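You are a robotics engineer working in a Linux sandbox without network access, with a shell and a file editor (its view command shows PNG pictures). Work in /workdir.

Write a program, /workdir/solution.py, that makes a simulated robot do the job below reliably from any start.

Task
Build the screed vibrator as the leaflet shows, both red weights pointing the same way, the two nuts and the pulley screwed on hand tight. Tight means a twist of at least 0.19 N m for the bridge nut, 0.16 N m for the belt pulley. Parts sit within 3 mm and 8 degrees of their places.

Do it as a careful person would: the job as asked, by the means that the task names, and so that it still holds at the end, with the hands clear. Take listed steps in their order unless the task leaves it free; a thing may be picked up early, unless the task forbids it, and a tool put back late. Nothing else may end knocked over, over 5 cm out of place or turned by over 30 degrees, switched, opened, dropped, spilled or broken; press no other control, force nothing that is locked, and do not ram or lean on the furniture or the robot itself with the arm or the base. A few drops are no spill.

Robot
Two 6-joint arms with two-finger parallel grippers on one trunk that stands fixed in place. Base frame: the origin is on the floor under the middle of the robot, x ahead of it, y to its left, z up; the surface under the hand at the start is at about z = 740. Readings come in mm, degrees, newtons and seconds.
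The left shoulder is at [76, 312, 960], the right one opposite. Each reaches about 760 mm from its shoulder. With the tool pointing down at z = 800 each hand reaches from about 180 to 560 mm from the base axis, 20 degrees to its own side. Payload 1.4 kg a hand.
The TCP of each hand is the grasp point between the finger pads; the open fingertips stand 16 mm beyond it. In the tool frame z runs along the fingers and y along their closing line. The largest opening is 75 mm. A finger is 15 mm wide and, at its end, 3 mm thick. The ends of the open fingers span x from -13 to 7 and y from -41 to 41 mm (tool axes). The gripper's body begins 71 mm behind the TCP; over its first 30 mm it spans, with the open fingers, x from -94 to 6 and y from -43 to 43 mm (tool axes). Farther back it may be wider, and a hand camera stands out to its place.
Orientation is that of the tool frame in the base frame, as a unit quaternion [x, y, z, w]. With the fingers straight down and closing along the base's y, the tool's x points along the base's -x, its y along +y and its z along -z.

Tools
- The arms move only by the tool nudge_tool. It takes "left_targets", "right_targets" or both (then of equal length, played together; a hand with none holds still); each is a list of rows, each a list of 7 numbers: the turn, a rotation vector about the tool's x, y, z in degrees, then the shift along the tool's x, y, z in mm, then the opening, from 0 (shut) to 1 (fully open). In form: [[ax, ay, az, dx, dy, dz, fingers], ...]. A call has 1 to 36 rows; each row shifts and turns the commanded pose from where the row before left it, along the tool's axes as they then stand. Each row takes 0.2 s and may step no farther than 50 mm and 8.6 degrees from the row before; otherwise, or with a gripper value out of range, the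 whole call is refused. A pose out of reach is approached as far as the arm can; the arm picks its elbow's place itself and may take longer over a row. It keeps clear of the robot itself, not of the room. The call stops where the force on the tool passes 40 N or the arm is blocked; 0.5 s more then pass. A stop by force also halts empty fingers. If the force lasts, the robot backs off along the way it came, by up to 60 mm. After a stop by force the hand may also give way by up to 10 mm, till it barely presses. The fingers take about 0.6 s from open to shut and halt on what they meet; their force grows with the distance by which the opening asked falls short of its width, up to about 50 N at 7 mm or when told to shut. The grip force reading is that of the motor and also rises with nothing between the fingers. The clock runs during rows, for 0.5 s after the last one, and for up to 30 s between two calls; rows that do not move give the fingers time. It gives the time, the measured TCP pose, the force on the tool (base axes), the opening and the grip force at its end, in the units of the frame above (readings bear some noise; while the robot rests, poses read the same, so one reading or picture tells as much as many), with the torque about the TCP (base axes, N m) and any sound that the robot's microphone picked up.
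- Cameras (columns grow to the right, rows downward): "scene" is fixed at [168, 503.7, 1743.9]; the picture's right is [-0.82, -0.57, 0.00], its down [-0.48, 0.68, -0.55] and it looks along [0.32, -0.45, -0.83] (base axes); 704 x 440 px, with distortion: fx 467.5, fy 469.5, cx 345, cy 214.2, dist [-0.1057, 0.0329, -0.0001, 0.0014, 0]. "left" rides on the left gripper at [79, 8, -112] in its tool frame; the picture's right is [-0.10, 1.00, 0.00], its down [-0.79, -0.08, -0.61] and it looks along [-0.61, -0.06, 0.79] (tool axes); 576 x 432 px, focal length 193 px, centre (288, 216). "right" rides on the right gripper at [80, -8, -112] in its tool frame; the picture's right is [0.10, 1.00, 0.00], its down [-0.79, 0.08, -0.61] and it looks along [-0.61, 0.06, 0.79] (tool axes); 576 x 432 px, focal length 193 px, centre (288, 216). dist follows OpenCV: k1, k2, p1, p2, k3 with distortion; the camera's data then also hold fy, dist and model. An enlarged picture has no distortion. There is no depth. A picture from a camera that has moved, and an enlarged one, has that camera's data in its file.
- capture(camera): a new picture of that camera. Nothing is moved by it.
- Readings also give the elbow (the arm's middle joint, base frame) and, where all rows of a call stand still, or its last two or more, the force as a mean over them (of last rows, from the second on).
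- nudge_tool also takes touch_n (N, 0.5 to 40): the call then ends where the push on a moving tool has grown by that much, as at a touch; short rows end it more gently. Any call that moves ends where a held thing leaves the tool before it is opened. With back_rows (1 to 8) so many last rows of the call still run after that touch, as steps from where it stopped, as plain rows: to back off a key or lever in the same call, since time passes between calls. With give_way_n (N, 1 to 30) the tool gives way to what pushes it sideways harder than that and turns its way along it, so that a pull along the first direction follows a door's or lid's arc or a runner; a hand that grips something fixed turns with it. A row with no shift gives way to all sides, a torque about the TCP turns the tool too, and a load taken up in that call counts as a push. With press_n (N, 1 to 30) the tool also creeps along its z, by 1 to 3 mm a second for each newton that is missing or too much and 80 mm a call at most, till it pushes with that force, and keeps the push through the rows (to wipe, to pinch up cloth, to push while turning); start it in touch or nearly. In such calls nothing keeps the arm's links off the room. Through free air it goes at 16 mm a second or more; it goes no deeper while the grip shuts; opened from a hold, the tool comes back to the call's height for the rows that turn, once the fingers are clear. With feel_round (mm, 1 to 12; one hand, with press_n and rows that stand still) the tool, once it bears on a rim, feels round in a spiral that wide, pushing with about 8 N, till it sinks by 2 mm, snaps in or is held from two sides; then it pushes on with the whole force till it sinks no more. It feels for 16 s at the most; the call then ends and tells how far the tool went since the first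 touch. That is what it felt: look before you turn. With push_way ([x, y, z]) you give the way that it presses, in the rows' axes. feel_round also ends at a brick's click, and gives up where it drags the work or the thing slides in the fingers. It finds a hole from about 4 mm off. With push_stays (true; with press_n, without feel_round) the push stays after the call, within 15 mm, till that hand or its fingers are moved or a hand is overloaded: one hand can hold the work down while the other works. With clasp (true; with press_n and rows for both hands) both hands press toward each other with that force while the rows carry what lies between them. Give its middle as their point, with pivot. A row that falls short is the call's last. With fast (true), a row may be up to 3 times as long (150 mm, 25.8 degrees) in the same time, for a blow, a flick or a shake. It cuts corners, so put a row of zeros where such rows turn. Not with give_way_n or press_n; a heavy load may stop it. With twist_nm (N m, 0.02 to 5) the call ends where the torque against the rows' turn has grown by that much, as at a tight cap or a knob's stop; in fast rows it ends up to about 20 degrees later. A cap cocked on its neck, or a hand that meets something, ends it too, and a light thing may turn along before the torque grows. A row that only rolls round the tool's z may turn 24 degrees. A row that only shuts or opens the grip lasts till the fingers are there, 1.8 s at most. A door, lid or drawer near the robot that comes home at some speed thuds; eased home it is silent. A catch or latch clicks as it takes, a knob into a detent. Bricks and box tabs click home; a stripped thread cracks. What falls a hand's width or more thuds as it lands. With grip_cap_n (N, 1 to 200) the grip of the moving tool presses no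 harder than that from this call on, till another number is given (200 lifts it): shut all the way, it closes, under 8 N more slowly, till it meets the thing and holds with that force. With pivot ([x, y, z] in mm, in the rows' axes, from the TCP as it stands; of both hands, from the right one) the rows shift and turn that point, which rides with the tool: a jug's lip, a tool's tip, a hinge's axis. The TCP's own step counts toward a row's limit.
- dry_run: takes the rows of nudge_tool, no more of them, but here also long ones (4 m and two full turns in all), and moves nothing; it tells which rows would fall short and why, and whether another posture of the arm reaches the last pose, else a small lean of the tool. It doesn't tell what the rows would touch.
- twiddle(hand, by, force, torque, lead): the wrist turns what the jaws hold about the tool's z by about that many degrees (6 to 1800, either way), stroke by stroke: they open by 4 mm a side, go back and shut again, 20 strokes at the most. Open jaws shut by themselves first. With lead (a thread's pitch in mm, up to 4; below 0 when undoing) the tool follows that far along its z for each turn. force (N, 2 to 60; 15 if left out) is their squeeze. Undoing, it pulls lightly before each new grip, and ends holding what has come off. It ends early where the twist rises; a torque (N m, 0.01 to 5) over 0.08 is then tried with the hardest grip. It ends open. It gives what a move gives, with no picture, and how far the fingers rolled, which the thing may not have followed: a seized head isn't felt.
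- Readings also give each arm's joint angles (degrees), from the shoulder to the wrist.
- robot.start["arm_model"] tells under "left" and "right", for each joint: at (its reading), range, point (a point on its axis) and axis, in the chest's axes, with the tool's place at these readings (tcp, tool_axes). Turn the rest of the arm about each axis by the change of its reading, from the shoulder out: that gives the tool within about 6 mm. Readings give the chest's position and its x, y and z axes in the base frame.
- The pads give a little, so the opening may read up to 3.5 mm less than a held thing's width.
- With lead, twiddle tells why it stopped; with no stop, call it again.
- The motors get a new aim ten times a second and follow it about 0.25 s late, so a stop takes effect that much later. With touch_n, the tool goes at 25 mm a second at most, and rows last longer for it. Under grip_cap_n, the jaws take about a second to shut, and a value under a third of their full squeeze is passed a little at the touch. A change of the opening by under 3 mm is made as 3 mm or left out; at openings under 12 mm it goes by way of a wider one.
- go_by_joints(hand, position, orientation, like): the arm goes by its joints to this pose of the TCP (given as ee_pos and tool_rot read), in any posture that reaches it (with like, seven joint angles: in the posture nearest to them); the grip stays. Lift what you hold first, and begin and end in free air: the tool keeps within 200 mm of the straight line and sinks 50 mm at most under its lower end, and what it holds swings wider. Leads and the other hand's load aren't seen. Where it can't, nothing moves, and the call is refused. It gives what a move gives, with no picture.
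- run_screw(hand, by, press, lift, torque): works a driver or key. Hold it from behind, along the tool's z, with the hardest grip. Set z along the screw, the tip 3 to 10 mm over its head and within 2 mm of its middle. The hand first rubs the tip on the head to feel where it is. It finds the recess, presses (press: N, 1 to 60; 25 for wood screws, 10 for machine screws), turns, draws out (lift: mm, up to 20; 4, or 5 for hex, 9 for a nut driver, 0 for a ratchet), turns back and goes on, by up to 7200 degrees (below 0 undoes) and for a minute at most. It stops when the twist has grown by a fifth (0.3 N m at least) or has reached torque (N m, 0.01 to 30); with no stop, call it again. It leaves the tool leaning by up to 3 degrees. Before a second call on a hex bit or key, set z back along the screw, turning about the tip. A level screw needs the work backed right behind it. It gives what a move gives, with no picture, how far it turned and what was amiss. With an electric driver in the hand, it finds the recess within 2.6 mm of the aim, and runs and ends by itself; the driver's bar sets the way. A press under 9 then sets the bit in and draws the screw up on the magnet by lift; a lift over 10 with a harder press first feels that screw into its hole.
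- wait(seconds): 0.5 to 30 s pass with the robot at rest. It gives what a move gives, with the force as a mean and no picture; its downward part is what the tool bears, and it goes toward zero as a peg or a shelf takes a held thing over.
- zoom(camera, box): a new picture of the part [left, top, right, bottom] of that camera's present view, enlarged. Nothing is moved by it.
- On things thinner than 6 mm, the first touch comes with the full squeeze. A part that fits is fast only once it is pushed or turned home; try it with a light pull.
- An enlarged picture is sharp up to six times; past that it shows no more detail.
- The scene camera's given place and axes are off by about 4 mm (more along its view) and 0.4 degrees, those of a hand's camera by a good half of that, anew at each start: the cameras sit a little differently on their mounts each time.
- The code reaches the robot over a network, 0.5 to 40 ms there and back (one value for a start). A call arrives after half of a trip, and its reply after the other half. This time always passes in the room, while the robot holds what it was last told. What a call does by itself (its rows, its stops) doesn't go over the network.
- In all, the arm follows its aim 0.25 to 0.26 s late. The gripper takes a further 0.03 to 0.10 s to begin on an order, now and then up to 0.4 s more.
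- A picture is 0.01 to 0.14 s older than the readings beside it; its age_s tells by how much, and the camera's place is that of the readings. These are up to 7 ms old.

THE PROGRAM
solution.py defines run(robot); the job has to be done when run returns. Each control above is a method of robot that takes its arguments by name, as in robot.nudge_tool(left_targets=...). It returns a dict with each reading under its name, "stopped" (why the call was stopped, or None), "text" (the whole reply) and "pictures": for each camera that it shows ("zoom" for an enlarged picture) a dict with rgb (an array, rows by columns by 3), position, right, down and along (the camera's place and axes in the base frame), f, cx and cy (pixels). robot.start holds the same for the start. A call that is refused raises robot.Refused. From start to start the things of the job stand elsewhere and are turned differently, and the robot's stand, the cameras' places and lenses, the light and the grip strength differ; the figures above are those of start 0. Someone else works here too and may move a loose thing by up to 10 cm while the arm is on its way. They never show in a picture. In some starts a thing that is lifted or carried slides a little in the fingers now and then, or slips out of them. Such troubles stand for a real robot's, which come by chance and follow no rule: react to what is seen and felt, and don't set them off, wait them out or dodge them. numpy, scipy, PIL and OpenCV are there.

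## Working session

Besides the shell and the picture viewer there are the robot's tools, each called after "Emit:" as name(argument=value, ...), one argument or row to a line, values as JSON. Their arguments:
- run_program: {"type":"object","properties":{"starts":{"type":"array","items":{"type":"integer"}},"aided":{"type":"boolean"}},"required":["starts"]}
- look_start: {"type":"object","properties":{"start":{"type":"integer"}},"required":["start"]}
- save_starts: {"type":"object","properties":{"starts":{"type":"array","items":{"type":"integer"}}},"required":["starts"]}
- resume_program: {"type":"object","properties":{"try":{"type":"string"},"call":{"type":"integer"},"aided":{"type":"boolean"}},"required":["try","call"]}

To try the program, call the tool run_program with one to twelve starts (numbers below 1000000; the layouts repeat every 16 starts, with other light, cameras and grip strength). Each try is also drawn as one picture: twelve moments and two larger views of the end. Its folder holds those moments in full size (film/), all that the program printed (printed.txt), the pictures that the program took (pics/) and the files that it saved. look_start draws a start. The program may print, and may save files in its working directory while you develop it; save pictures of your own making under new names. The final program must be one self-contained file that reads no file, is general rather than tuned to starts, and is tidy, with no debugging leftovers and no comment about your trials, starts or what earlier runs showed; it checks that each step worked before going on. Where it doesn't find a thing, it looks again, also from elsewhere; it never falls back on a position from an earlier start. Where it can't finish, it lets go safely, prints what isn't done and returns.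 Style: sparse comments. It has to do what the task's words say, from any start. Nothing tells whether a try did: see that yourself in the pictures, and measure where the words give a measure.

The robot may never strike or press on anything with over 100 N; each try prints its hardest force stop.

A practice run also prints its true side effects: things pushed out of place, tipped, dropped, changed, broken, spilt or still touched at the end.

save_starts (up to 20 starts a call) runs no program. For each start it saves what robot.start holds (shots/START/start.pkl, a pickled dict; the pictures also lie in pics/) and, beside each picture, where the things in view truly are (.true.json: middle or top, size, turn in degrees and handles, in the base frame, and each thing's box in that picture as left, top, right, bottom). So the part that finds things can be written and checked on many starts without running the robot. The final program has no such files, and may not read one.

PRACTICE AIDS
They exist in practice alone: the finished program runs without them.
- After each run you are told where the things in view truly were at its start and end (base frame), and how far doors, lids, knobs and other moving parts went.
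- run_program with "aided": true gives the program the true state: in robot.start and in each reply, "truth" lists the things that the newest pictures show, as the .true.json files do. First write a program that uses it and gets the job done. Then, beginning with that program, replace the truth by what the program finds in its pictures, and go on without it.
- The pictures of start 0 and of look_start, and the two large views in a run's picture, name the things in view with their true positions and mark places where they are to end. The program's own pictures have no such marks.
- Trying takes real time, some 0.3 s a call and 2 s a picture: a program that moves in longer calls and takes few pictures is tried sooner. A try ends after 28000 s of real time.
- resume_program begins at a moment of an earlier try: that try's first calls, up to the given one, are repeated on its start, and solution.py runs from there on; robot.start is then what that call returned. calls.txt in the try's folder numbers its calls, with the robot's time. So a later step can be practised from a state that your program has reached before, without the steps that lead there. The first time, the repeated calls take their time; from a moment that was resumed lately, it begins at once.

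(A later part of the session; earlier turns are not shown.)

```bash
cd /workdir; cat src/i_job.py
```

```text
# ---------------------------------------------------------------- the assembly

WEIGHTS_YAW = 270    # heavy side toward the robot, where the hand has room between the posts
HOVER = 25.0


@dataclass(eq=False)
class Stage:
    """One step of the leaflet. Levels are those of the part's underside over the bench."""
    name: str
    kind: Kind
    level: float                # when it is home
    entry: float                # where it meets what it goes on
    rest: float                 # from where on it may be let go
    yaws: tuple = tuple(range(0, 360, 10))
    at: tuple = (0, 0)
    rides: bool = False         # on the shaft
    press: float = 12.0
    pitch: float = 0.0
    part: Part = None

    def rises(self, over=HOVER):
        """The heights over home through which the hand carries the part; bearings are pressed the last way."""
        return steps_to(self.entry + over - self.level, self.rest - 2 - self.level if self.kind is BEARING else 0)


def leaflet():
    shaft_yaws = tuple(WEIGHTS_YAW + sixth + more for sixth in SIXTHS for more in (0, -6, 6))
    return [Stage("lower bearing", BEARING, SEAT_FLOOR, 24.7, 26, press=28),
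            Stage("shaft", SHAFT, SHAFT_LEVEL, 30.8, 27, shaft_yaws, press=0),
            Stage("lower weight", WEIGHT, 37, SHAFT_TOP, 85, rides=True),
            Stage("spacer", SPACER, 55, SHAFT_TOP, 85, rides=True),
            Stage("upper weight", WEIGHT, 68, SHAFT_TOP, 85, rides=True),
            Stage("upper bearing", BEARING, 88.3, SHAFT_TOP, 107.5, rides=True, press=28),
            Stage("bridge", BRIDGE, 90.2, SHAFT_TOP, 98, (90, 270), press=20),
            *(Stage(f"{which} nut", NUT, 104.5, STUD_TOP, 118.5, at=at, pitch=2.0) for which, at in zip(("first", "second"), POSTS)),
            Stage("pulley", PULLEY, 109.5, SHAFT_TOP, 119, pitch=1.75)]


def reddish(rgb):
    r, g, b = cv2.GaussianBlur(rgb, (0, 0), 1).astype(float).transpose(2, 0, 1) + 4
    return (r > 1.8 * g) & (r > 1.8 * b)


class Assembly:
    """Fits the parts one after the other and checks each of them."""

    def __init__(self, bench):
        self.bench, self.survey, self.stages = bench, Survey(bench), leaflet()
        self.handler = Handler(bench, self.survey)
        self.done = []

    def fitted(self, kind):
        return [stage.part for stage in self.stages if stage.kind is kind and stage.part and stage.part.state == "fitted"]

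    def place(self, stage, like=None):
        """The pose of the part at home, turned like the given one."""
        if stage.rides:
            T = self.fitted(SHAFT)[0].pose @ shift(z=stage.level - SHAFT_LEVEL)
        else:
            T = self.bench.base.pose @ shift(*stage.at, stage.level)
        return T if like is None else T @ spin(bearing_of((inv(T) @ like)[:, 0]))

    def goals(self, stage):
        if stage.kind is not WEIGHT:
            return [self.place(stage) @ spin(yaw) for yaw in stage.yaws]
        below = [part for part in self.fitted(WEIGHT) if part is not stage.part]
        return [self.place(stage, below[0].pose)] if below else [self.place(stage) @ spin(yaw) for yaw in SIXTHS]

    def finishes(self, stage, planner):
        if stage.pitch:
            return planner.screwing(self.place(stage)[:3, 3], stage.rises())
        return planner.finishes(self.goals(stage), stage.rises())

    # ---- measuring

    def sight_shaft(self, hand):
        """Measures how the shaft leans in its bearing, and while it is bare how it is turned."""
        bench, shaft = self.bench, self.fitted(SHAFT)[0]
        riders = [stage.part for stage in self.stages if stage.rides and stage.part and stage.part.state == "fitted"]
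        stand = self.place(self.stages[1], shaft.pose)
        view = hand.look(apply(stand, (0, 0, 78)), 36)
        into, others, shape = inv(hand.camera(view)), bench.screens(view, [shaft]), SHAFT.shape[3:]
        poses = [into @ stand @ about((0, 0, 6), rot(lean)) for lean in disc(6, 1.5)]
        moves = disc(1.5, 0.5) @ (into @ stand)[:3, :3].T
        fit = view.find(shape, poses, moves, 0.4, (2, 2, 0.1 if riders else 3, 0.5, 0.5, 0.5), others)
        if not riders:
            fits = [view.refine(shape, fit.pose @ spin(yaw), (1, 1, 4, 0.3, 0.3, 0.3), (3, 2, 1.5, 1, 1), others) for yaw in range(-24, 31, 6)]
            fit = max(fits, key=lambda f: f.quality)
        E = inv(into @ stand) @ fit.pose  #DBG
        log("shaft", fit.quality, fit.seen, E[:3, 3], rotvec(E), "top", apply(E, (0, 0, 95))[:2], "yaw", bearing_of((inv(into @ bench.base.pose) @ fit.pose)[:, 0]))  #DBG
        keep("shaft", view, shape, fit.pose, others)  #DBG
        if fit.quality > 0.4:
            move = inv(into) @ fit.pose @ inv(shaft.pose)
            for part in (shaft, *riders):
                part.pose = move @ part.pose
        return fit.quality > 0.4

    def gauge(self, hand, stage, span):
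        """How far a part is short of home, within a span over it; None if it is not seen there."""
        part, kind = stage.part, stage.kind
        home = self.place(stage, part.pose)
        view = hand.look(apply(home, (*kind.middle, (kind.height + span) / 2)), max(kind.radius, (kind.height + span) / 2) + 8)
        into, others = inv(hand.camera(view)), self.bench.screens(view, [part])
        guess, middle = into @ home @ shift(z=span / 2), (0, 0, kind.height / 2)
        moves = disc(1, 0.5, np.arange(-span / 2 - 2, span / 2 + 2, 0.6)) @ guess[:3, :3].T
        turns = range(-30, 30, 5) if kind.period in (60, 360) else (0,)
        fit = view.find(kind.shape, [guess @ spin(turn) for turn in turns], moves, 0.5, (1, 1, 4, 0.3, 0.3, 3), others)
        if fit.quality < kind.sure and not kind.period:
            poses = [guess @ about(middle, rot(lean)) for lean in disc(18, 6)]
            fit = max(fit, view.find(kind.shape, poses, moves, 0.5, (4, 4, 4, 1, 1, 3), others), key=lambda f: f.quality)
        E = inv(into @ home) @ fit.pose
        log("gauge", stage.name, fit.quality, fit.seen, E[:3, 3], rotvec(E))  #DBG
        keep("gauge", view, kind.shape, fit.pose, others)  #DBG
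        if fit.quality < 0.5:
            return None
        part.pose = home @ E
        return float(E[2, 3])

    def weights_yaw(self, hand):
        """Where the red weights point, from what shows of them under the bridge."""
        bench, weights = self.bench, self.fitted(WEIGHT)
        view = hand.look(apply(bench.base.pose, (0, 0, 62)), 68)
        base = inv(hand.camera(view)) @ bench.base.pose
        above = [(p.kind.shape, base @ inv(bench.base.pose) @ p.pose) for kind in (BRIDGE, NUT, PULLEY) for p in self.fitted(kind)]
        free = ~view.silhouette([*view.blockers, *above, ([body for body in BASE.shape if body.z1 > 30], base)], 2)
        red, levels = reddish(view.rgb) & free, [stage.level for stage in self.stages if stage.kind is WEIGHT]

        def agreement(yaw):
            mask = view.silhouette([(WEIGHT.shape, base @ shift(z=level) @ spin(yaw)) for level in levels]) & free
            return (mask & red).sum() / max(1, (mask | red).sum())

        yaw = max(range(0, 360, 3), key=agreement)
        log("weights", yaw, agreement(yaw), red.sum())  #DBG
        for part, level in zip(weights, levels):
            part.pose = bench.base.pose @ shift(z=level) @ spin(yaw)
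        keep("weights", view, WEIGHT.shape, base @ shift(z=68) @ spin(yaw), above)  #DBG
        return yaw

    # ---- moving finely

    def aim(self, hand, goal, points, within, lead=None, tries=8):
        """Brings points of the tool to rest where the goal has them; gives the joints' lead that did it."""
        command = hand.joints_for(goal) + (hand.lead() if lead is None else lead)
        points = np.atleast_2d(points)
        for attempt in range(tries):
            if hand.swoop(command, 14):
                raise Trouble("the arm was stopped")
            self.bench.orient(hand)
            misses, turn = hand.error(goal, points)
            miss, worst = misses.mean(0), np.linalg.norm(misses[:, :2], axis=1).max()
            log("aim", miss, turn)  #DBG
            turn *= attempt < 2 or norm(turn) > 0.8 or worst > norm(miss[:2]) + 0.4
            gain = 1.0 if attempt < 2 or worst > 2 else 0.6
            move = shift(*(gain * miss)) @ about(apply(hand.pose(), points.mean(0)), rot(gain * turn))
            command = command + hand.joints_for(move @ hand.pose()) - hand.joints_for(hand.pose())
            if worst < within * (1 + 0.1 * attempt) and abs(miss[2]) < 2 * within + 0.6 and norm(turn) < 1.5 * within + 0.4:
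                break
        if worst > 3:
            raise Trouble("the hand does not come to rest at its aim")
        return command - hand.joints_for(goal)

    def offset(self, hand, goal):
        """Where the held part is in the axes of its goal."""
        return (inv(goal) @ hand.pose() @ hand.held.in_hand)[:3, 3]

    def line_up(self, hand, stage, goal):
        """Holds the part just over what it goes on; gives its goal as now measured."""
        part, bench = hand.held, self.bench
        holes = [(-POST_Y, 0, 0), (POST_Y, 0, 0)] if stage.kind is BRIDGE else [(0, 0, 0)]
        bench.orient(hand)
        self.handler.inspect(hand)
        if stage.rides:
            self.sight_shaft(hand)
            goal = min(self.goals(stage), key=lambda T: norm(rotvec(inv(goal) @ T))) if stage.kind is WEIGHT else self.place(stage, goal)
        for _ in range(3):
            if not stage.kind.period:
                part.in_hand = twin_near(part.kind, part.in_hand, inv(hand.pose()) @ goal)
            if Planner(bench, part, 2.5).placing(hand, inv(part.in_hand), [goal], stage.rises(10)) is None:
                raise Trouble(f"the {part.kind.name} cannot be fitted as it sits in the fingers")
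            self.aim(hand, goal @ shift(z=stage.entry + 5 - stage.level) @ inv(part.in_hand), apply(part.in_hand, holes), 0.7)
            if self.handler.inspect(hand) < 0.8:
                break
        return goal

    def sink(self, hand, stage, goal):
        """Lowers the held part, working it on where it catches; tells whether it can be let go there."""
        point, axis = hand.held.in_hand[:3, 3], goal[:3, 2]
        enough = stage.rest - stage.level if stage.pitch or stage.kind is BEARING else 1.5
        twists = (0, 4, -8, 13, -18, 24, -30) if stage.kind is WEIGHT else (0, 0.6, -1.2, 1.2) if stage.kind is BRIDGE else (0, 3, -6, 6)
        moving = True
        for i, twist in enumerate(twists):
            if moving:
                hand.lower(point, -axis, self.offset(hand, goal)[2] + 3, 2)
            before = self.offset(hand, goal)[2]
            if twist:
                hand.turn(apply(hand.pose(), point), twist, step=1.5, down=min(2.5 + i, 5))
            else:
                hand.push(point, -3 * UP)
            self.bench.orient(hand)
            offset = self.offset(hand, goal)
            log("sink", stage.name, twist, before, offset, rotvec(inv(goal) @ hand.pose() @ hand.held.in_hand))  #DBG
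            if offset[2] < enough or offset[2] > stage.entry - stage.level - 1.5 > 20:
                break
            if moving := offset[2] < before - 2:
                hand.push(point, -0.5 * UP)
        return offset[2] < stage.rest - stage.level and (offset[2] < stage.entry - stage.level - 4 or norm(offset[:2]) < 1.6)

    def put_on(self, stage):
        """Fetches the part and brings it onto its seat; it is still held then."""
        plan = self.handler.fetch(stage.kind.name, lambda planner: self.finishes(stage, planner))
        hand, goal = plan.hand, plan.goal
        stage.part, hand.fix = hand.held, np.eye(4)
        self.bench.travel(hand, hand.joints_for(goal @ shift(z=stage.rises()[-1]) @ inv(stage.part.in_hand)))
        for _ in range(3):
            goal = self.line_up(hand, stage, goal)
            if self.sink(hand, stage, goal):
                return plan
            hand.push(stage.part.in_hand[:3, 3], 0 * UP)
            hand.slide(shift(z=stage.rises()[-1] - self.offset(hand, goal)[2]), 6)
        raise Trouble(f"the {stage.name} does not go on")

    def back_off(self, hand):
        tips = apply(hand.pose(), PAD)
        hand.slide(shift(z=max(25, self.bench.height_to_clear(shift(*tips)))), 8, rest=1)

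    def hover(self, hand, T, jaws, rise):
        hand.fix, hand.jaws = np.eye(4), jaws
        self.bench.travel(hand, hand.joints_for(shift(z=rise) @ T))
        self.bench.orient(hand)

    def press(self, stage, force):
        """Presses a part home with a fingertip on either side of its bore."""
        part = stage.part
        top = apply(part.pose, (0, 0, part.kind.height))
        rise = max(25, self.bench.height_to_clear(shift(*top)))
        plan = Planner(self.bench, part).pressing(top, rise, force)
        if plan is None:
            raise Trouble(f"there is no room to press the {stage.name}")
        hand, tip = plan.hand, lowest_tip(plan.grip[:3, :3]) * (1, 0, 1)
        self.hover(hand, plan.grip, PRESS_JAWS, rise)
        self.aim(hand, shift(z=7) @ plan.grip, tip, 1.0)
        hand.lower(tip, -UP, 30, 2)
        for share in (0.2, 0.45, 0.7, 1.0, 1.0):
            hand.push(tip, -share * force * UP)
            log("press", share * force, apply(inv(self.bench.base.pose) @ hand.pose(), tip), hand.force)  #DBG
        for share in (0.4, 0):
            hand.push(tip, -share * force * UP)
        self.back_off(hand)
        return hand

    def watch(self, stage):
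        """Brings a hand's camera to a part on the base."""
        point = self.place(stage)[:3, 3]
        for hand in sorted(self.bench.hands, key=lambda h: norm(shoulder(h.side) - point)):
            if (joints := self.bench.viewpoint(hand, point, 0, 15, 0, 200)) is not None:
                self.hover(hand, hand.model(joints), FULL_OPENING, 0)
                return hand
        raise Trouble(f"the {stage.name} cannot be looked at")

    # ---- the steps

    def stack(self, stage):
        if stage.part and stage.part.state == "fitted":
            hand = self.watch(stage)
        else:
            hand = self.put_on(stage).hand
            self.handler.let_go(hand, "fitted")
            self.back_off(hand)
        for share in (1.0, 1.15, 1.25, None):
            self.bench.orient(hand)
            if stage.rides or stage.kind is SHAFT:
                self.sight_shaft(hand)
            short = self.gauge(hand, stage, stage.rest - stage.level)
            if short is None:
                raise Trouble(f"the {stage.name} is not seen at its place")
            if short < 1.5 and lean_of(inv(self.place(stage)) @ stage.part.pose) < 4:
                return
            if not share or not stage.press:
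                raise Trouble(f"the {stage.name} does not go home")
            hand = self.press(stage, share * stage.press)

    def regrip(self, stage, plan, lead):
        """Takes a fresh grip at the beginning of the stroke; gives how far from home the part is, and the lead."""
        hand, part, centre = plan.hand, stage.part, self.place(stage)[:3, 3]
        tool = self.place(stage, plan.goal) @ plan.grip
        hand.turn(centre, wrap(bearing_of(tool[:, 1]) - bearing_of(hand.pose()[:, 1]) - 60) + 60, rise=10)
        if lead is None:
            self.bench.orient(hand)
            self.gauge(hand, stage, stage.rest - stage.level)
        short = (inv(self.place(stage)) @ part.pose)[2, 3]
        goal = twin_near(stage.kind, self.place(stage, part.pose), plan.goal) @ shift(z=short) @ plan.grip
        lead = self.aim(hand, goal, PAD, 1.3, lead, 5)
        short = self.gauge(hand, stage, stage.rest - stage.level)
        if short is None:
            raise Trouble(f"the {stage.name} is not seen at its place")
        return short, lead

    def stroke(self, stage, hand, angle, down=0.0, aside=0.0, **options):
        """Turns the part clockwise and lets go of it; gives how far the hand went, and whether the twist stopped it."""
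        part, home = stage.part, self.place(stage)
        if not hand.held:
            hand.set_jaws(0)
            if not hand.grips(stage.kind):
                raise Trouble(f"the fingers missed the {stage.name}")
        if aside:
            for share in (0.5, 1):
                hand.push(PAD, share * (aside * hand.pose()[:3, 1] - down * UP))
        start, pose = hand.heading(), hand.pose() @ part.in_hand if hand.held else part.pose
        stopped = hand.turn(home[:3, 3], -angle, -stage.pitch * angle / 360, down=down, aside=aside, **options)
        if stopped:
            hand.turn(home[:3, 3], -3, step=1.5)
        turned = wrap(start - hand.heading() - 60) + 60
        log("stroke", stage.name, angle, turned, bool(stopped), "torque", hand.torque[2] + np.cross((hand.pose() - home)[:3, 3], hand.force)[2] / 1000, hand.force, hand.opening)  #DBG
        if aside:
            hand.push(PAD, 0.4 * (aside * hand.pose()[:3, 1] - down * UP))
        if stopped or aside:
            hand.push(PAD, 0 * UP)
        short = max(0, (inv(home) @ pose)[2, 3] - stage.pitch * turned / 360)
        part.pose, part.state, hand.held = self.place(stage, pose @ spin(-turned)) @ shift(z=short), "fitted", None
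        hand.set_jaws(screwing_jaws(stage.kind))
        return turned, bool(stopped)

    def start_thread(self, stage):
        if stage.part and stage.part.state == "fitted":
            plan = best_of(self.finishes(stage, Planner(self.bench, stage.part)))
            if plan is None:
                raise Trouble(f"there is no room to turn the {stage.name}")
            self.hover(plan.hand, plan.goal @ plan.grip, screwing_jaws(stage.kind), stage.rises()[-1])
        else:
            plan = self.put_on(stage)
            self.stroke(stage, plan.hand, plan.stroke, down=2, twist_nm=0.35)
        return plan

    def screw_nut(self, stage):
        plan, lead = self.start_thread(stage), None
        for _ in range(int(3600 / plan.stroke)):
            short, lead = self.regrip(stage, plan, lead)
            angle = wrap(plan.hand.heading() - (bearing_of((plan.goal @ plan.grip)[:, 1]) - 90)) + plan.stroke
            turned, stopped = self.stroke(stage, plan.hand, angle, down=1, step=8 if short > 1.8 else 4, twist_nm=0.35)
            if stopped and turned < 12 and short < 1.5:
                return self.back_off(plan.hand)
        raise Trouble(f"the {stage.name} does not come tight")

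    def screw_pulley(self, stage):
        """The shaft turns freely, so the last strokes brake it by bearing on it."""
        plan, lead = self.start_thread(stage), None
        hand, yaw, turned, braking, tight = plan.hand, None, 0, False, False
        for _ in range(int(4800 / plan.stroke)):
            short, lead = self.regrip(stage, plan, lead)
            before, yaw = yaw, self.weights_yaw(hand)
            follows = before is not None and abs(wrap(before - yaw - turned)) < (10 if braking else turned / 2)
            tight = tight or braking and follows and short < 1.5
            braking = braking or follows
            to_go = (yaw - WEIGHTS_YAW + 4) % 360 - 4
            if tight and to_go < 5:
                return self.back_off(hand)
            if tight:
                turned, _ = self.stroke(stage, hand, min(to_go, plan.stroke), step=5)
            elif braking:
                turned, _ = self.stroke(stage, hand, 55, down=22, aside=20, step=4)
            else:
                turned, _ = self.stroke(stage, hand, plan.stroke, down=1)
        raise Trouble(f"the {stage.name} does not come tight")

    def recover(self, stage):
        self.handler.free_hands()
        if self.survey.missing():
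            self.survey.search(next((hand for hand in self.bench.hands if not hand.parked), None))

    def build(self):
        for stage in self.stages[len(self.done):]:
            step = {NUT: self.screw_nut, PULLEY: self.screw_pulley}.get(stage.kind, self.stack)
            for attempt in range(8):
                try:
                    if attempt:
                        self.recover(stage)
                    step(stage)
                    break
                except Trouble as trouble:
                    print(f"{stage.name}: {trouble}")
            else:
                raise Trouble(f"the {stage.name} could not be fitted")
            self.done.append(stage)
            checkpoint(self)  #DBG

    def leave(self):
        with suppress(Trouble):
            if any(hand.held for hand in self.bench.hands):
                self.handler.free_hands()
        for hand in self.bench.hands:
            with suppress(Trouble):
                self.bench.park(hand)


def run(robot):
    assembly = Assembly(Bench(robot))
    try:
        assembly.bench.get_bearings()
        assembly.survey.everything()
        assembly.build()
    except Trouble as trouble:
        print(f"Gave up: {trouble}. Not done:", ", ".join(s.name for s in assembly.stages if s not in assembly.done))
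    assembly.leave()
```

```bash
cd /workdir; cat src/e_bench.py src/h_skills.py
```

```text
# ---------------------------------------------------------------- what is where

@dataclass(eq=False)
class Part:
    kind: Kind
    pose: np.ndarray
    state: str = "loose"         # loose, held, fitted, lost or fixture
    in_hand: np.ndarray = None
    quality: float = 1.0         # of the fit that identified it

    def middle(self):
        return apply(self.pose, (*self.kind.middle, self.kind.height / 2))

    def boxes(self):
        return [(self.pose @ T, half, radius) for T, half, radius in self.kind.boxes]


ROBOT_BOXES = [box(130, 402, 700, 880, at=(52, 0)), drum(45, 860, 1800),
               *(drum(50, 860, 1010, (60, 300 * s)) for s in (-1, 1))]


def posture(side, swing, reach, height, tilt):
    """Joint angles with the TCP that far from the shoulder, at that height over the bench."""
    p = shoulder(side) * (1, 1, 0) + rz(swing) @ (reach, 0, NOMINAL_BENCH + height)
    return inverse(side, frame(tool_axes(swing, tilt), p))


def yellow(rgb):
    r, g, b = cv2.GaussianBlur(rgb, (0, 0), 1).astype(float).transpose(2, 0, 1) + 1
    return (b < 0.3 * r) & (g > 0.6 * r) & (g < 0.95 * r) & (r > 70)


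class Bench:
    """Knows the base, the parts and the obstacles, and moves the hands among them."""

    def __init__(self, robot):
        self.robot = robot
        self.hands = [Hand(robot, name) for name in SIDE]
        self.base, self.level = None, NOMINAL_BENCH
        self.parts, self.clutter, self.sightings = [], [], []
        self.ground = None    # lines around the bench top
        self.failures = []    # postures at which something went wrong

    def obstacles(self, without=(), robot=True):
        boxes = self.clutter + ROBOT_BOXES * robot
        for part in [self.base, *self.parts]:
            if part and part.state not in ("held", "lost") and part not in without:
                boxes += part.boxes()
        return Obstacles(boxes, self.level)

    def supports(self, points, margin):
        return (points[:, :2] @ self.ground[:, :2].T + self.ground[:, 2]).max(1) < -margin

    def grounded(self, pose):
        return shift(z=self.level - pose[2, 3]) @ pose

    def height_to_clear(self, pose):
        """How far a thing at this pose has to rise to be above the studs and the shaft, if it is on the base."""
        x, y, z = apply(inv(self.base.pose), pose[:3, 3])
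        return SHAFT_TOP + 20 - z if abs(x) < 30 and abs(y) < 95 else 0.0

    def screens(self, view, without=()):
        """The things that may hide others in this view."""
        into = inv(view.hand.camera(view))
        return [(p.kind.shape, into @ p.pose) for p in [self.base, *self.parts]
                if p and p.state not in ("held", "lost") and p not in without
                and view.covers(apply(into, p.middle() + 0.7 * p.kind.radius * np.r_[np.eye(3), -np.eye(3)])).any()]

    # ---- calibration

    def calibrate(self):
        """Fits the joint offsets and the base's pose to all sightings of the base."""
        yaw0, origin = bearing_of(self.base.pose[:, 0]), self.base.pose[:3, 3].copy()
        spread = np.tile([2.5] * 6 + [0.25] * 3 + [0.8] * 3, 2)

        def adopt(x):
            self.base.pose, self.level = frame(rz(yaw0 + x[3]), origin + x[:3]), origin[2] + x[2]
            for hand, v in zip(self.hands, x[4:].reshape(2, 12)):
                hand.offsets, hand.flange, hand.fix = v[:6], frame(rot(v[6:9]), v[9:]), np.eye(4)

        def misses(x):
            adopt(x)
            out = [x[4:] / spread, [(self.level - NOMINAL_BENCH) / 4]]
            for hand, joints, seen in self.sightings:
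                E = inv(self.base.pose) @ hand.model(joints) @ hand.eye @ seen
                out += [np.degrees([E[2, 1], E[0, 2], E[1, 0]]) / 0.2, E[:3, 3] / 1.2]
            return np.concatenate(out)

        x = np.r_[np.zeros(4), np.ravel([np.r_[h.offsets, rotvec(h.flange), h.flange[:3, 3]] for h in self.hands])]
        fit = least_squares(misses, x, loss="soft_l1", f_scale=2.0, max_nfev=25, ftol=1e-4, x_scale="jac")
        adopt(fit.x)
        log("cal", len(self.sightings), self.base.pose[:3, 3], bearing_of(self.base.pose[:, 0]), fit.fun[25:].std())  #DBG

    def spot_base(self):
        """The biggest yellow patch on the bench."""
        best, cell = (5000.0, None), 4.0
        x, y = np.meshgrid(np.arange(-100, 900, cell), np.arange(-900, 900, cell))
        ground = np.dstack([x, y, np.full(x.shape, NOMINAL_BENCH + 12)])
        near = np.hypot(x - 60, abs(y) - 300) < 680
        for swing, tilt in ((-15, 28), (25, 28), (-15, 12), (25, 12), (60, 20)):
            for hand in self.hands:
                hand.swing([posture(hand.side, swing * hand.side, 290, 330, tilt)])
                view = hand.zoom(0, 0, 576)
                X = apply(inv(hand.camera(view)), ground)
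                mask = (view.sample(view.pixels(X), yellow(view.rgb).astype(np.uint8)) > 0) & view.covers(X) & near
                mask = cv2.morphologyEx(mask.astype(np.uint8), cv2.MORPH_CLOSE, np.ones((5, 5)))
                count, labels = cv2.connectedComponents(mask)
                for label in range(1, count):
                    if (labels == label).sum() * cell ** 2 > best[0]:
                        best = (labels == label).sum() * cell ** 2, ground[labels == label].mean(0)
                self.park(hand)
            log("yellow", swing, tilt, best)  #DBG
            if best[0] > 14000:
                break
        if best[1] is None:
            raise Trouble("the base plate is not in sight")
        return best[1] * (1, 1, 0) + NOMINAL_BENCH * UP

    def viewpoint(self, hand, point, turn, tilt, roll, height):
        """Joints that bring the point into the free part of the picture, or None."""
        radial = bearing_of(point - shoulder(hand.side))
        for more in range(0, 46, 5):
            R = tool_axes(radial + turn * (1 - more / 60), tilt + more) @ rx(roll)
            ray = R @ (-0.26, 0, 0.97)
            eye = R @ hand.eye[:3, 3]
            if ray[2] > -0.35:
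                break
            T = frame(R, point - eye + ray * (height + eye[2]) / ray[2])
            far = norm((T[:3, 3] - shoulder(hand.side))[:2]) > 215
            if hand.margin(T) > 4 and far and Obstacles(ROBOT_BOXES, 0).clearance(apply(T, BODY_CLOUD)) > 30:
                return hand.joints_for(T)
        return None

    def sight_base(self, hand, radius, turns, lifts):
        view = hand.look(self.base.pose[:3, 3] + 35 * UP, 105 + radius / 2)
        guess = inv(hand.camera(view)) @ self.base.pose
        fit = view.locate(BASE, guess, radius, (6, 6, 10, 30, 30, 30), turns, lifts, cell=2.2, count=4)
        log("base", hand.name, fit.quality, fit.seen)  #DBG
        keep("base", view, BASE.shape, fit.pose)  #DBG
        if fit.quality < 0.58 or fit.seen < 0.5:
            return False
        if not self.sightings:
            T = hand.camera(view) @ fit.pose
            if T[:2, 0] @ T[:2, 3] < 0:
                fit.pose, T = fit.pose @ spin(180), T @ spin(180)
            self.base.pose = frame(rz(bearing_of(T[:, 0])), T[:3, 3])
        self.sightings.append((hand, view.joints, fit.pose))
        self.calibrate()
        return True

    def get_bearings(self):
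        for hand in self.hands:
            hand.set_jaws(FULL_OPENING)
        self.base = Part(BASE, shift(*self.spot_base()), "fixture")
        views = [(0, 15, 0, 210), (35, 15, 0, 190), (-35, 15, 0, 190), (0, -5, 0, 190), (0, 38, 0, 180),
                 (15, 20, 22, 230), (-15, 20, -22, 230), (0, 10, 0, 280)]
        for hand in sorted(self.hands, key=lambda h: norm(shoulder(h.side) - self.base.pose[:3, 3])):
            good, knows_fingers = 0, False
            for spec in views:
                joints = self.viewpoint(hand, self.base.pose[:3, 3], *spec)
                if joints is None:
                    continue
                hand.swing([joints], rest=3)
                knows_fingers = knows_fingers or hand.find_fingers()
                turns = range(0, 180, 5) if not self.sightings else range(-8, 9, 4) if good < 2 else (-2, 2)
                good += self.sight_base(hand, 90 if good == 0 else 35, turns, (-24, -12, 0, 12, 24) if good < 2 else (-8, 0, 8))
                if good == 7:
                    break
            self.park(hand)
        if len(self.sightings) < 3:
            raise Trouble("the base plate could not be measured")

    def orient(self, hand, share=0.1):
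        """Corrects the hand's pose by a picture of the base, if that share of it is in view."""
        view = hand.look(self.base.pose[:3, 3] + 45 * UP, 105)
        others, guess, spread = self.screens(view, [self.base]), inv(hand.camera(view)) @ self.base.pose, (2, 2, 2, 6, 6, 6)
        fit = view.refine(BASE.shape, guess, spread, others=others)
        if fit.quality < 0.65:
            fit = max(fit, view.locate(BASE, guess, 15, spread, (-2, 0, 2), (-5, 0, 5), 1.5, others), key=lambda f: f.quality)
        keep("orient", view, BASE.shape, fit.pose, others)  #DBG
        log("orient", fit.quality, fit.seen, (inv(guess) @ fit.pose)[:3, 3], rotvec(inv(guess) @ fit.pose))  #DBG
        if fit.quality < 0.5 or fit.seen < share:
            return False
        hand.fix = self.base.pose @ inv(hand.model(view.joints) @ hand.eye @ fit.pose)
        return True

    # ---- moving about

    def cloud(self, hand):
        points = gripper_cloud(hand.opening)
        return np.vstack([points, apply(hand.held.in_hand, hand.held.kind.surface)]) if hand.held else points

    def raised(self, hand, joints, rise):
        """The posture with the tool higher up, drawn in or tilted as far as the joints need it."""
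        T = forward(hand.side, joints)
        inward = -rz(joints[0])[:, 0]
        for back in range(0, 80, 5):
            q = inverse(hand.side, shift(*(rise * UP + back * inward)) @ T)
            if q[2] > 28 or rise == 0:
                break
        q[3] = min(q[3], 84)
        return q

    def travel(self, hand, joints, rest=2):
        """Goes to a posture over the lowest route that is clear."""
        for other in self.hands:
            if other is not hand:
                self.park(other)
        self.route(hand, joints, rest)

    def route(self, hand, joints, rest):
        obstacles, cloud = self.obstacles(), self.cloud(hand)
        start = inverse(hand.side, hand.reading)

        def gap(q):
            points = apply(hand.model(q), cloud)
            return min(obstacles.clearance(points), points[:, 2].min() - self.level)

        def slack(waypoints):
            worst = np.inf
            for a, b in zip([start, *waypoints], waypoints):
                n = int(max(abs(b - a)[:3].max() / 2.5, abs(b - a).max() / 6)) + 1
                for i in range(1, n + 1):
                    q = a + (b - a) * i / n
                    wanted = min(28, *(g - 2 + 0.5 * abs(q - end).max() for end, g in ends))
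                    worst = min(worst, gap(q) - wanted)
                    if worst < best[0]:
                        return worst
            return worst

        ends, best = [(q, gap(q)) for q in (start, joints)], (-np.inf, None)
        heights = [hand.model(q)[2, 3] - self.level for q in (start, joints)]
        for level in (0, 90, 130, 175, 220, 270):
            waypoints = [self.raised(hand, q, level - h) for q, h in zip((start, joints), heights) if level > h + 5] + [joints]
            best = max(best, (slack(waypoints), waypoints), key=lambda b: b[0])
            if best[0] >= 0:
                break
        if best[0] < -14:
            raise Trouble("there is no clear way for the arm")
        if hand.swing(best[1], rest):
            raise Trouble("the arm was stopped on its way")

    def park(self, hand):
        if not hand.parked:
            joints = posture(hand.side, 75 * hand.side, 260, 320, 15)
            self.route(hand, joints, 0)
            hand.parked = True


# ---------------------------------------------------------------- taking and moving parts

def twin_near(kind, pose, like):
    """Of the poses in which a thing looks the same, the one turned most like another."""
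    turn = bearing_of((inv(pose) @ like)[:, 0])
    return pose @ spin(turn - wrap(turn, kind.period) if kind.period else turn)


class Handler:
    """Takes parts, sets them down and drags them."""

    def __init__(self, bench, survey):
        self.bench, self.survey = bench, survey

    def sight(self, hand, part, radius):
        """The pose of a loose part in a fresh picture, or None."""
        kind = part.kind
        view = hand.look(part.middle(), max(kind.radius, kind.height / 2) + radius + 5)
        camera, others = hand.camera(view), self.bench.screens(view, [part])
        turns = (0,) if not kind.period else range(0, kind.period, 6) if radius > 20 else (-8, -4, 0, 4, 8)
        lifts = (-12, -6, 0, 6, 12) if radius > 20 else (-5, 0, 5) if radius > 8 else (0,)
        fit = view.locate(kind, inv(camera) @ part.pose, radius, (0.7, 0.7, 6, 9, 9, 6), turns, lifts,
                          max(0.6, kind.radius / 60, radius / 45), others)
        log("sight", kind.name, radius, fit.quality, fit.seen, (camera @ fit.pose)[:3, 3] - part.pose[:3, 3])  #DBG
        keep("sight", view, kind.shape, fit.pose, others)  #DBG
        if fit.quality < kind.sure - 0.1 * (radius < 8) or fit.seen < 0.35:
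            return None
        return twin_near(kind, upright(camera @ fit.pose), part.pose)

    def approach(self, hand, part, grip, jaws):
        """Hovers over a part and brings its pose, its neighbours' and the hand's up to date."""
        bench = self.bench
        hand.fix, hand.jaws = np.eye(4), jaws
        rise = max(hover_over(part.kind), bench.height_to_clear(part.pose))
        bench.travel(hand, hand.joints_for(shift(z=rise) @ part.pose @ grip))
        oriented = norm(part.middle() - bench.base.middle()) < 170 and bench.orient(hand, 0.5)
        seen = self.sight(hand, part, 13)
        if seen is None:
            seen = self.sight(hand, part, 40)
        if seen is None or any(norm((p.pose - seen)[:3, 3]) < 15 for p in bench.parts if p is not part and p.state == "loose"):
            part.state = "lost"
            raise Trouble(f"the {part.kind.name} is not where it was")
        error = (part.pose - seen)[:3, 3]
        error = shift(*error) if not oriented and norm(error) < 15 else shift(z=error[2])
        hand.fix, part.pose = error @ hand.fix, error @ seen
        cloud = apply(part.pose @ grip, gripper_cloud(jaws))
        for other in bench.parts:
            if other is not part and other.state == "loose" and Obstacles(other.boxes(), 0).clearance(cloud) < 14:
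                if (seen := self.sight(hand, other, 13)) is not None:
                    other.pose = shift(z=(other.pose - seen)[2, 3]) @ seen

    def close_in(self, hand, part, grip, low):
        hand.settle(shift(z=hover_over(part.kind)) @ part.pose @ grip, 2.5, 3)
        hand.settle(shift(z=low) @ part.pose @ grip, 1.5, 3)
        seen = self.sight(hand, part, 6)
        if seen is None:
            raise Trouble(f"the {part.kind.name} is not where it was")
        error = shift(*(part.pose - seen)[:3, 3])
        hand.fix, part.pose = error @ hand.fix, error @ seen
        hand.settle(shift(z=low) @ part.pose @ grip, 1.3)

    def take(self, part, plan):
        hand, kind, bench = plan.hand, part.kind, self.bench
        self.approach(hand, part, plan.grip, min(kind.width + 2 * plan.gap, FULL_OPENING))
        if Planner(bench, part, 1.5).rate(hand, part.pose @ plan.grip, hand.jaws, (0, 14, hover_over(kind))) is None:
            raise Trouble(f"there is no room to take the {kind.name}")
        self.close_in(hand, part, plan.grip, np.clip(kind.height - kind.tip + 7, 15, 25))
        goal = part.pose @ plan.grip
        hand.settle(shift(z=3) @ goal, 2.5, 2, 6)
        hand.settle(goal, 1.0, 4)
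        log("grip error", *hand.error(goal, PAD))  #DBG
        if norm(hand.error(goal, PAD)[0]) > 3.5:
            raise Trouble(f"the fingers did not get around the {kind.name}")
        part.in_hand = inv(hand.pose()) @ part.pose
        part.in_hand[1, 3] = inv(plan.grip)[1, 3]
        hand.set_jaws(0)
        hand.held, part.state = part, "held"
        hand.slide(shift(z=max(35, bench.height_to_clear(part.pose))), 8, rest=1)
        self.inspect(hand)

    def inspect(self, hand):
        """Measures how the held part sits in the fingers; tells how far its origin had shifted."""
        part, kind = hand.held, hand.held.kind
        view = hand.look(apply(hand.pose() @ part.in_hand, (*kind.middle, kind.height / 2)), max(kind.radius, kind.height / 2) + 9)
        if not hand.grips(kind):
            raise Trouble(f"the {kind.name} is not in the fingers")
        view.blockers.pop()
        into = inv(hand.eye)
        fit = view.refine(kind.shape, into @ part.in_hand, (3, 3, 3, 3, 3, 3), (9, 7, 5, 4, 3, 2, 1.5, 1, 1))
        if fit.quality < kind.sure + 0.1:
            poses = [into @ about(PAD, ry(pivot)) @ part.in_hand for pivot in range(-36, 37, 4)]
            wider = view.find(kind.shape, poses, disc(11, 0.5) @ into[:3, [0, 2, 1]].T, 0.5, (3, 3, 3, 3, 3, 3), count=5)
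            fit = max(fit, wider, key=lambda f: f.quality)
        moved = inv(part.in_hand) @ hand.eye @ fit.pose
        keep("held", view, kind.shape, fit.pose)  #DBG
        log("held", kind.name, fit.quality, fit.seen, moved[:3, 3], rotvec(moved), hand.opening)  #DBG
        if fit.quality < 0.45:
            raise Trouble(f"the {kind.name} sits askew in the fingers")
        part.in_hand = hand.eye @ fit.pose
        return norm(moved[:3, 3])

    def let_go(self, hand, state):
        part, bench = hand.held, self.bench
        hand.push(part.in_hand[:3, 3], -0.5 * UP)
        obstacles, width = bench.obstacles(), part.kind.width
        gap = next((gap for gap in (10, 7) if obstacles.clearance(apply(hand.pose(), gripper_cloud(width + 2 * gap))) > 2.5), RELEASE_GAP)
        part.pose, part.state, hand.held = hand.pose() @ part.in_hand, state, None
        hand.set_jaws(width + 2 * gap)

    def put_down(self, hand, goal):
        part, bench = hand.held, self.bench
        hand.fix = np.eye(4)
        bench.travel(hand, hand.joints_for(shift(z=45) @ goal @ inv(part.in_hand)))
        with suppress(Trouble):
            self.inspect(hand)
        hand.settle(shift(z=18) @ goal @ inv(part.in_hand), 1.5, 4)
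        hand.lower(part.in_hand[:3, 3], -UP, 45, 1.5)
        self.let_go(hand, "loose")
        if part.kind is LYING_SHAFT and lean_of(goal) > 45:
            part.kind, part.pose = SHAFT, part.pose @ LAID_DOWN
        part.pose = bench.grounded(upright(part.pose))
        log("put down", part.kind.name, part.pose[:3, 3], bearing_of(part.pose[:, 0]))  #DBG
        hand.slide(shift(z=hover_over(part.kind) + 10), 8)

    def drag(self, part, plan):
        hand, move = plan.hand, plan.goal @ inv(part.pose)
        self.approach(hand, part, plan.grip, 0)
        self.close_in(hand, part, plan.grip, 10)
        tip = lowest_tip(hand.pose()[:3, :3])
        hand.lower(tip, -UP, 20, 1)
        hand.pull(tip, move[:3, 3], 3.5)
        hand.push(tip, 0 * UP)
        part.pose = shift(*(apply(hand.pose(), tip) - apply(part.pose @ plan.grip, tip))[:2]) @ part.pose
        hand.slide(shift(z=45), 8)

    def choose(self, name, finishes_of):
        """The part to move next, and how."""
        bench = self.bench
        planners = [Planner(bench, part) for part in bench.parts if part.kind.name == name and part.state == "loose"]
        finishes = {p: p.standing() if p.kind is LYING_SHAFT else finishes_of(p) for p in planners}
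        if not any(finishes.values()):
            raise Trouble(f"no hand can bring the {name} to its place")
        ways = (lambda p: p.from_pose(p.part.pose, finishes[p]),
                lambda p: (starts := p.starts()) and finishes[p] and p.detour(starts, finishes[p]),
                lambda p: name != "shaft" and p.dragging())
        for way in ways:
            if options := [(p.part, plan) for p in planners if (plan := way(p))]:
                return max(options, key=lambda option: option[1].score)
        wanted = planners[0].part
        for part in sorted(bench.parts, key=lambda part: norm(part.middle() - wanted.middle())):
            if part.state == "loose" and part is not wanted and part.kind is not BLOCK and norm(part.middle() - wanted.middle()) < 140:
                if plan := Planner(bench, part).clearing(wanted.middle()):
                    return part, plan
        if wanted.kind is LYING_SHAFT and (plan := planners[0].dragging()):
            return wanted, plan
        raise Trouble(f"the {name} cannot be reached")

    def fetch(self, name, finishes_of):
        """Takes a part in a grip with which it can be fitted, moving it or others first if need be."""
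        for _ in range(6):
            part, plan = self.choose(name, finishes_of)
            log("plan", part.kind.name, part.middle()[:2], plan.hand.name, plan.action, plan.score, "gap", plan.gap, "tilt", 180 - lean_of(plan.grip), "to", plan.goal[:2, 3], plan.stroke)  #DBG
            if plan.action == "drag":
                self.drag(part, plan)
                continue
            self.take(part, plan)
            if plan.action == "fit":
                return plan
            self.put_down(plan.hand, plan.goal)
        raise Trouble(f"the {name} could not be brought within reach")

    def free_hands(self):
        """After trouble: sets down what is still held and lifts the hands clear."""
        bench = self.bench
        for hand in bench.hands:
            if hand.parked:
                continue
            bench.failures.append((hand, inverse(hand.side, hand.reading)))
            part = hand.held
            if part and not hand.grips(part.kind):
                part.pose, part.state, hand.held = bench.grounded(upright(hand.pose() @ part.in_hand)), "lost", None
            hand.push(PAD, 0 * UP)
            if not hand.held:
                hand.set_jaws(hand.opening + 2 * RELEASE_GAP)
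            tips = apply(hand.pose(), PAD)
            hand.slide(shift(z=max(bench.level + 70 - tips[2], bench.height_to_clear(shift(*tips)) + 15)), 8)
            if hand.held:
                plan = Planner(bench, part, 1.5).aside([Plan(0, hand, inv(part.in_hand))])
                if plan is None:
                    raise Trouble(f"there is no place to put the {part.kind.name} down")
                self.put_down(hand, plan.goal)
```

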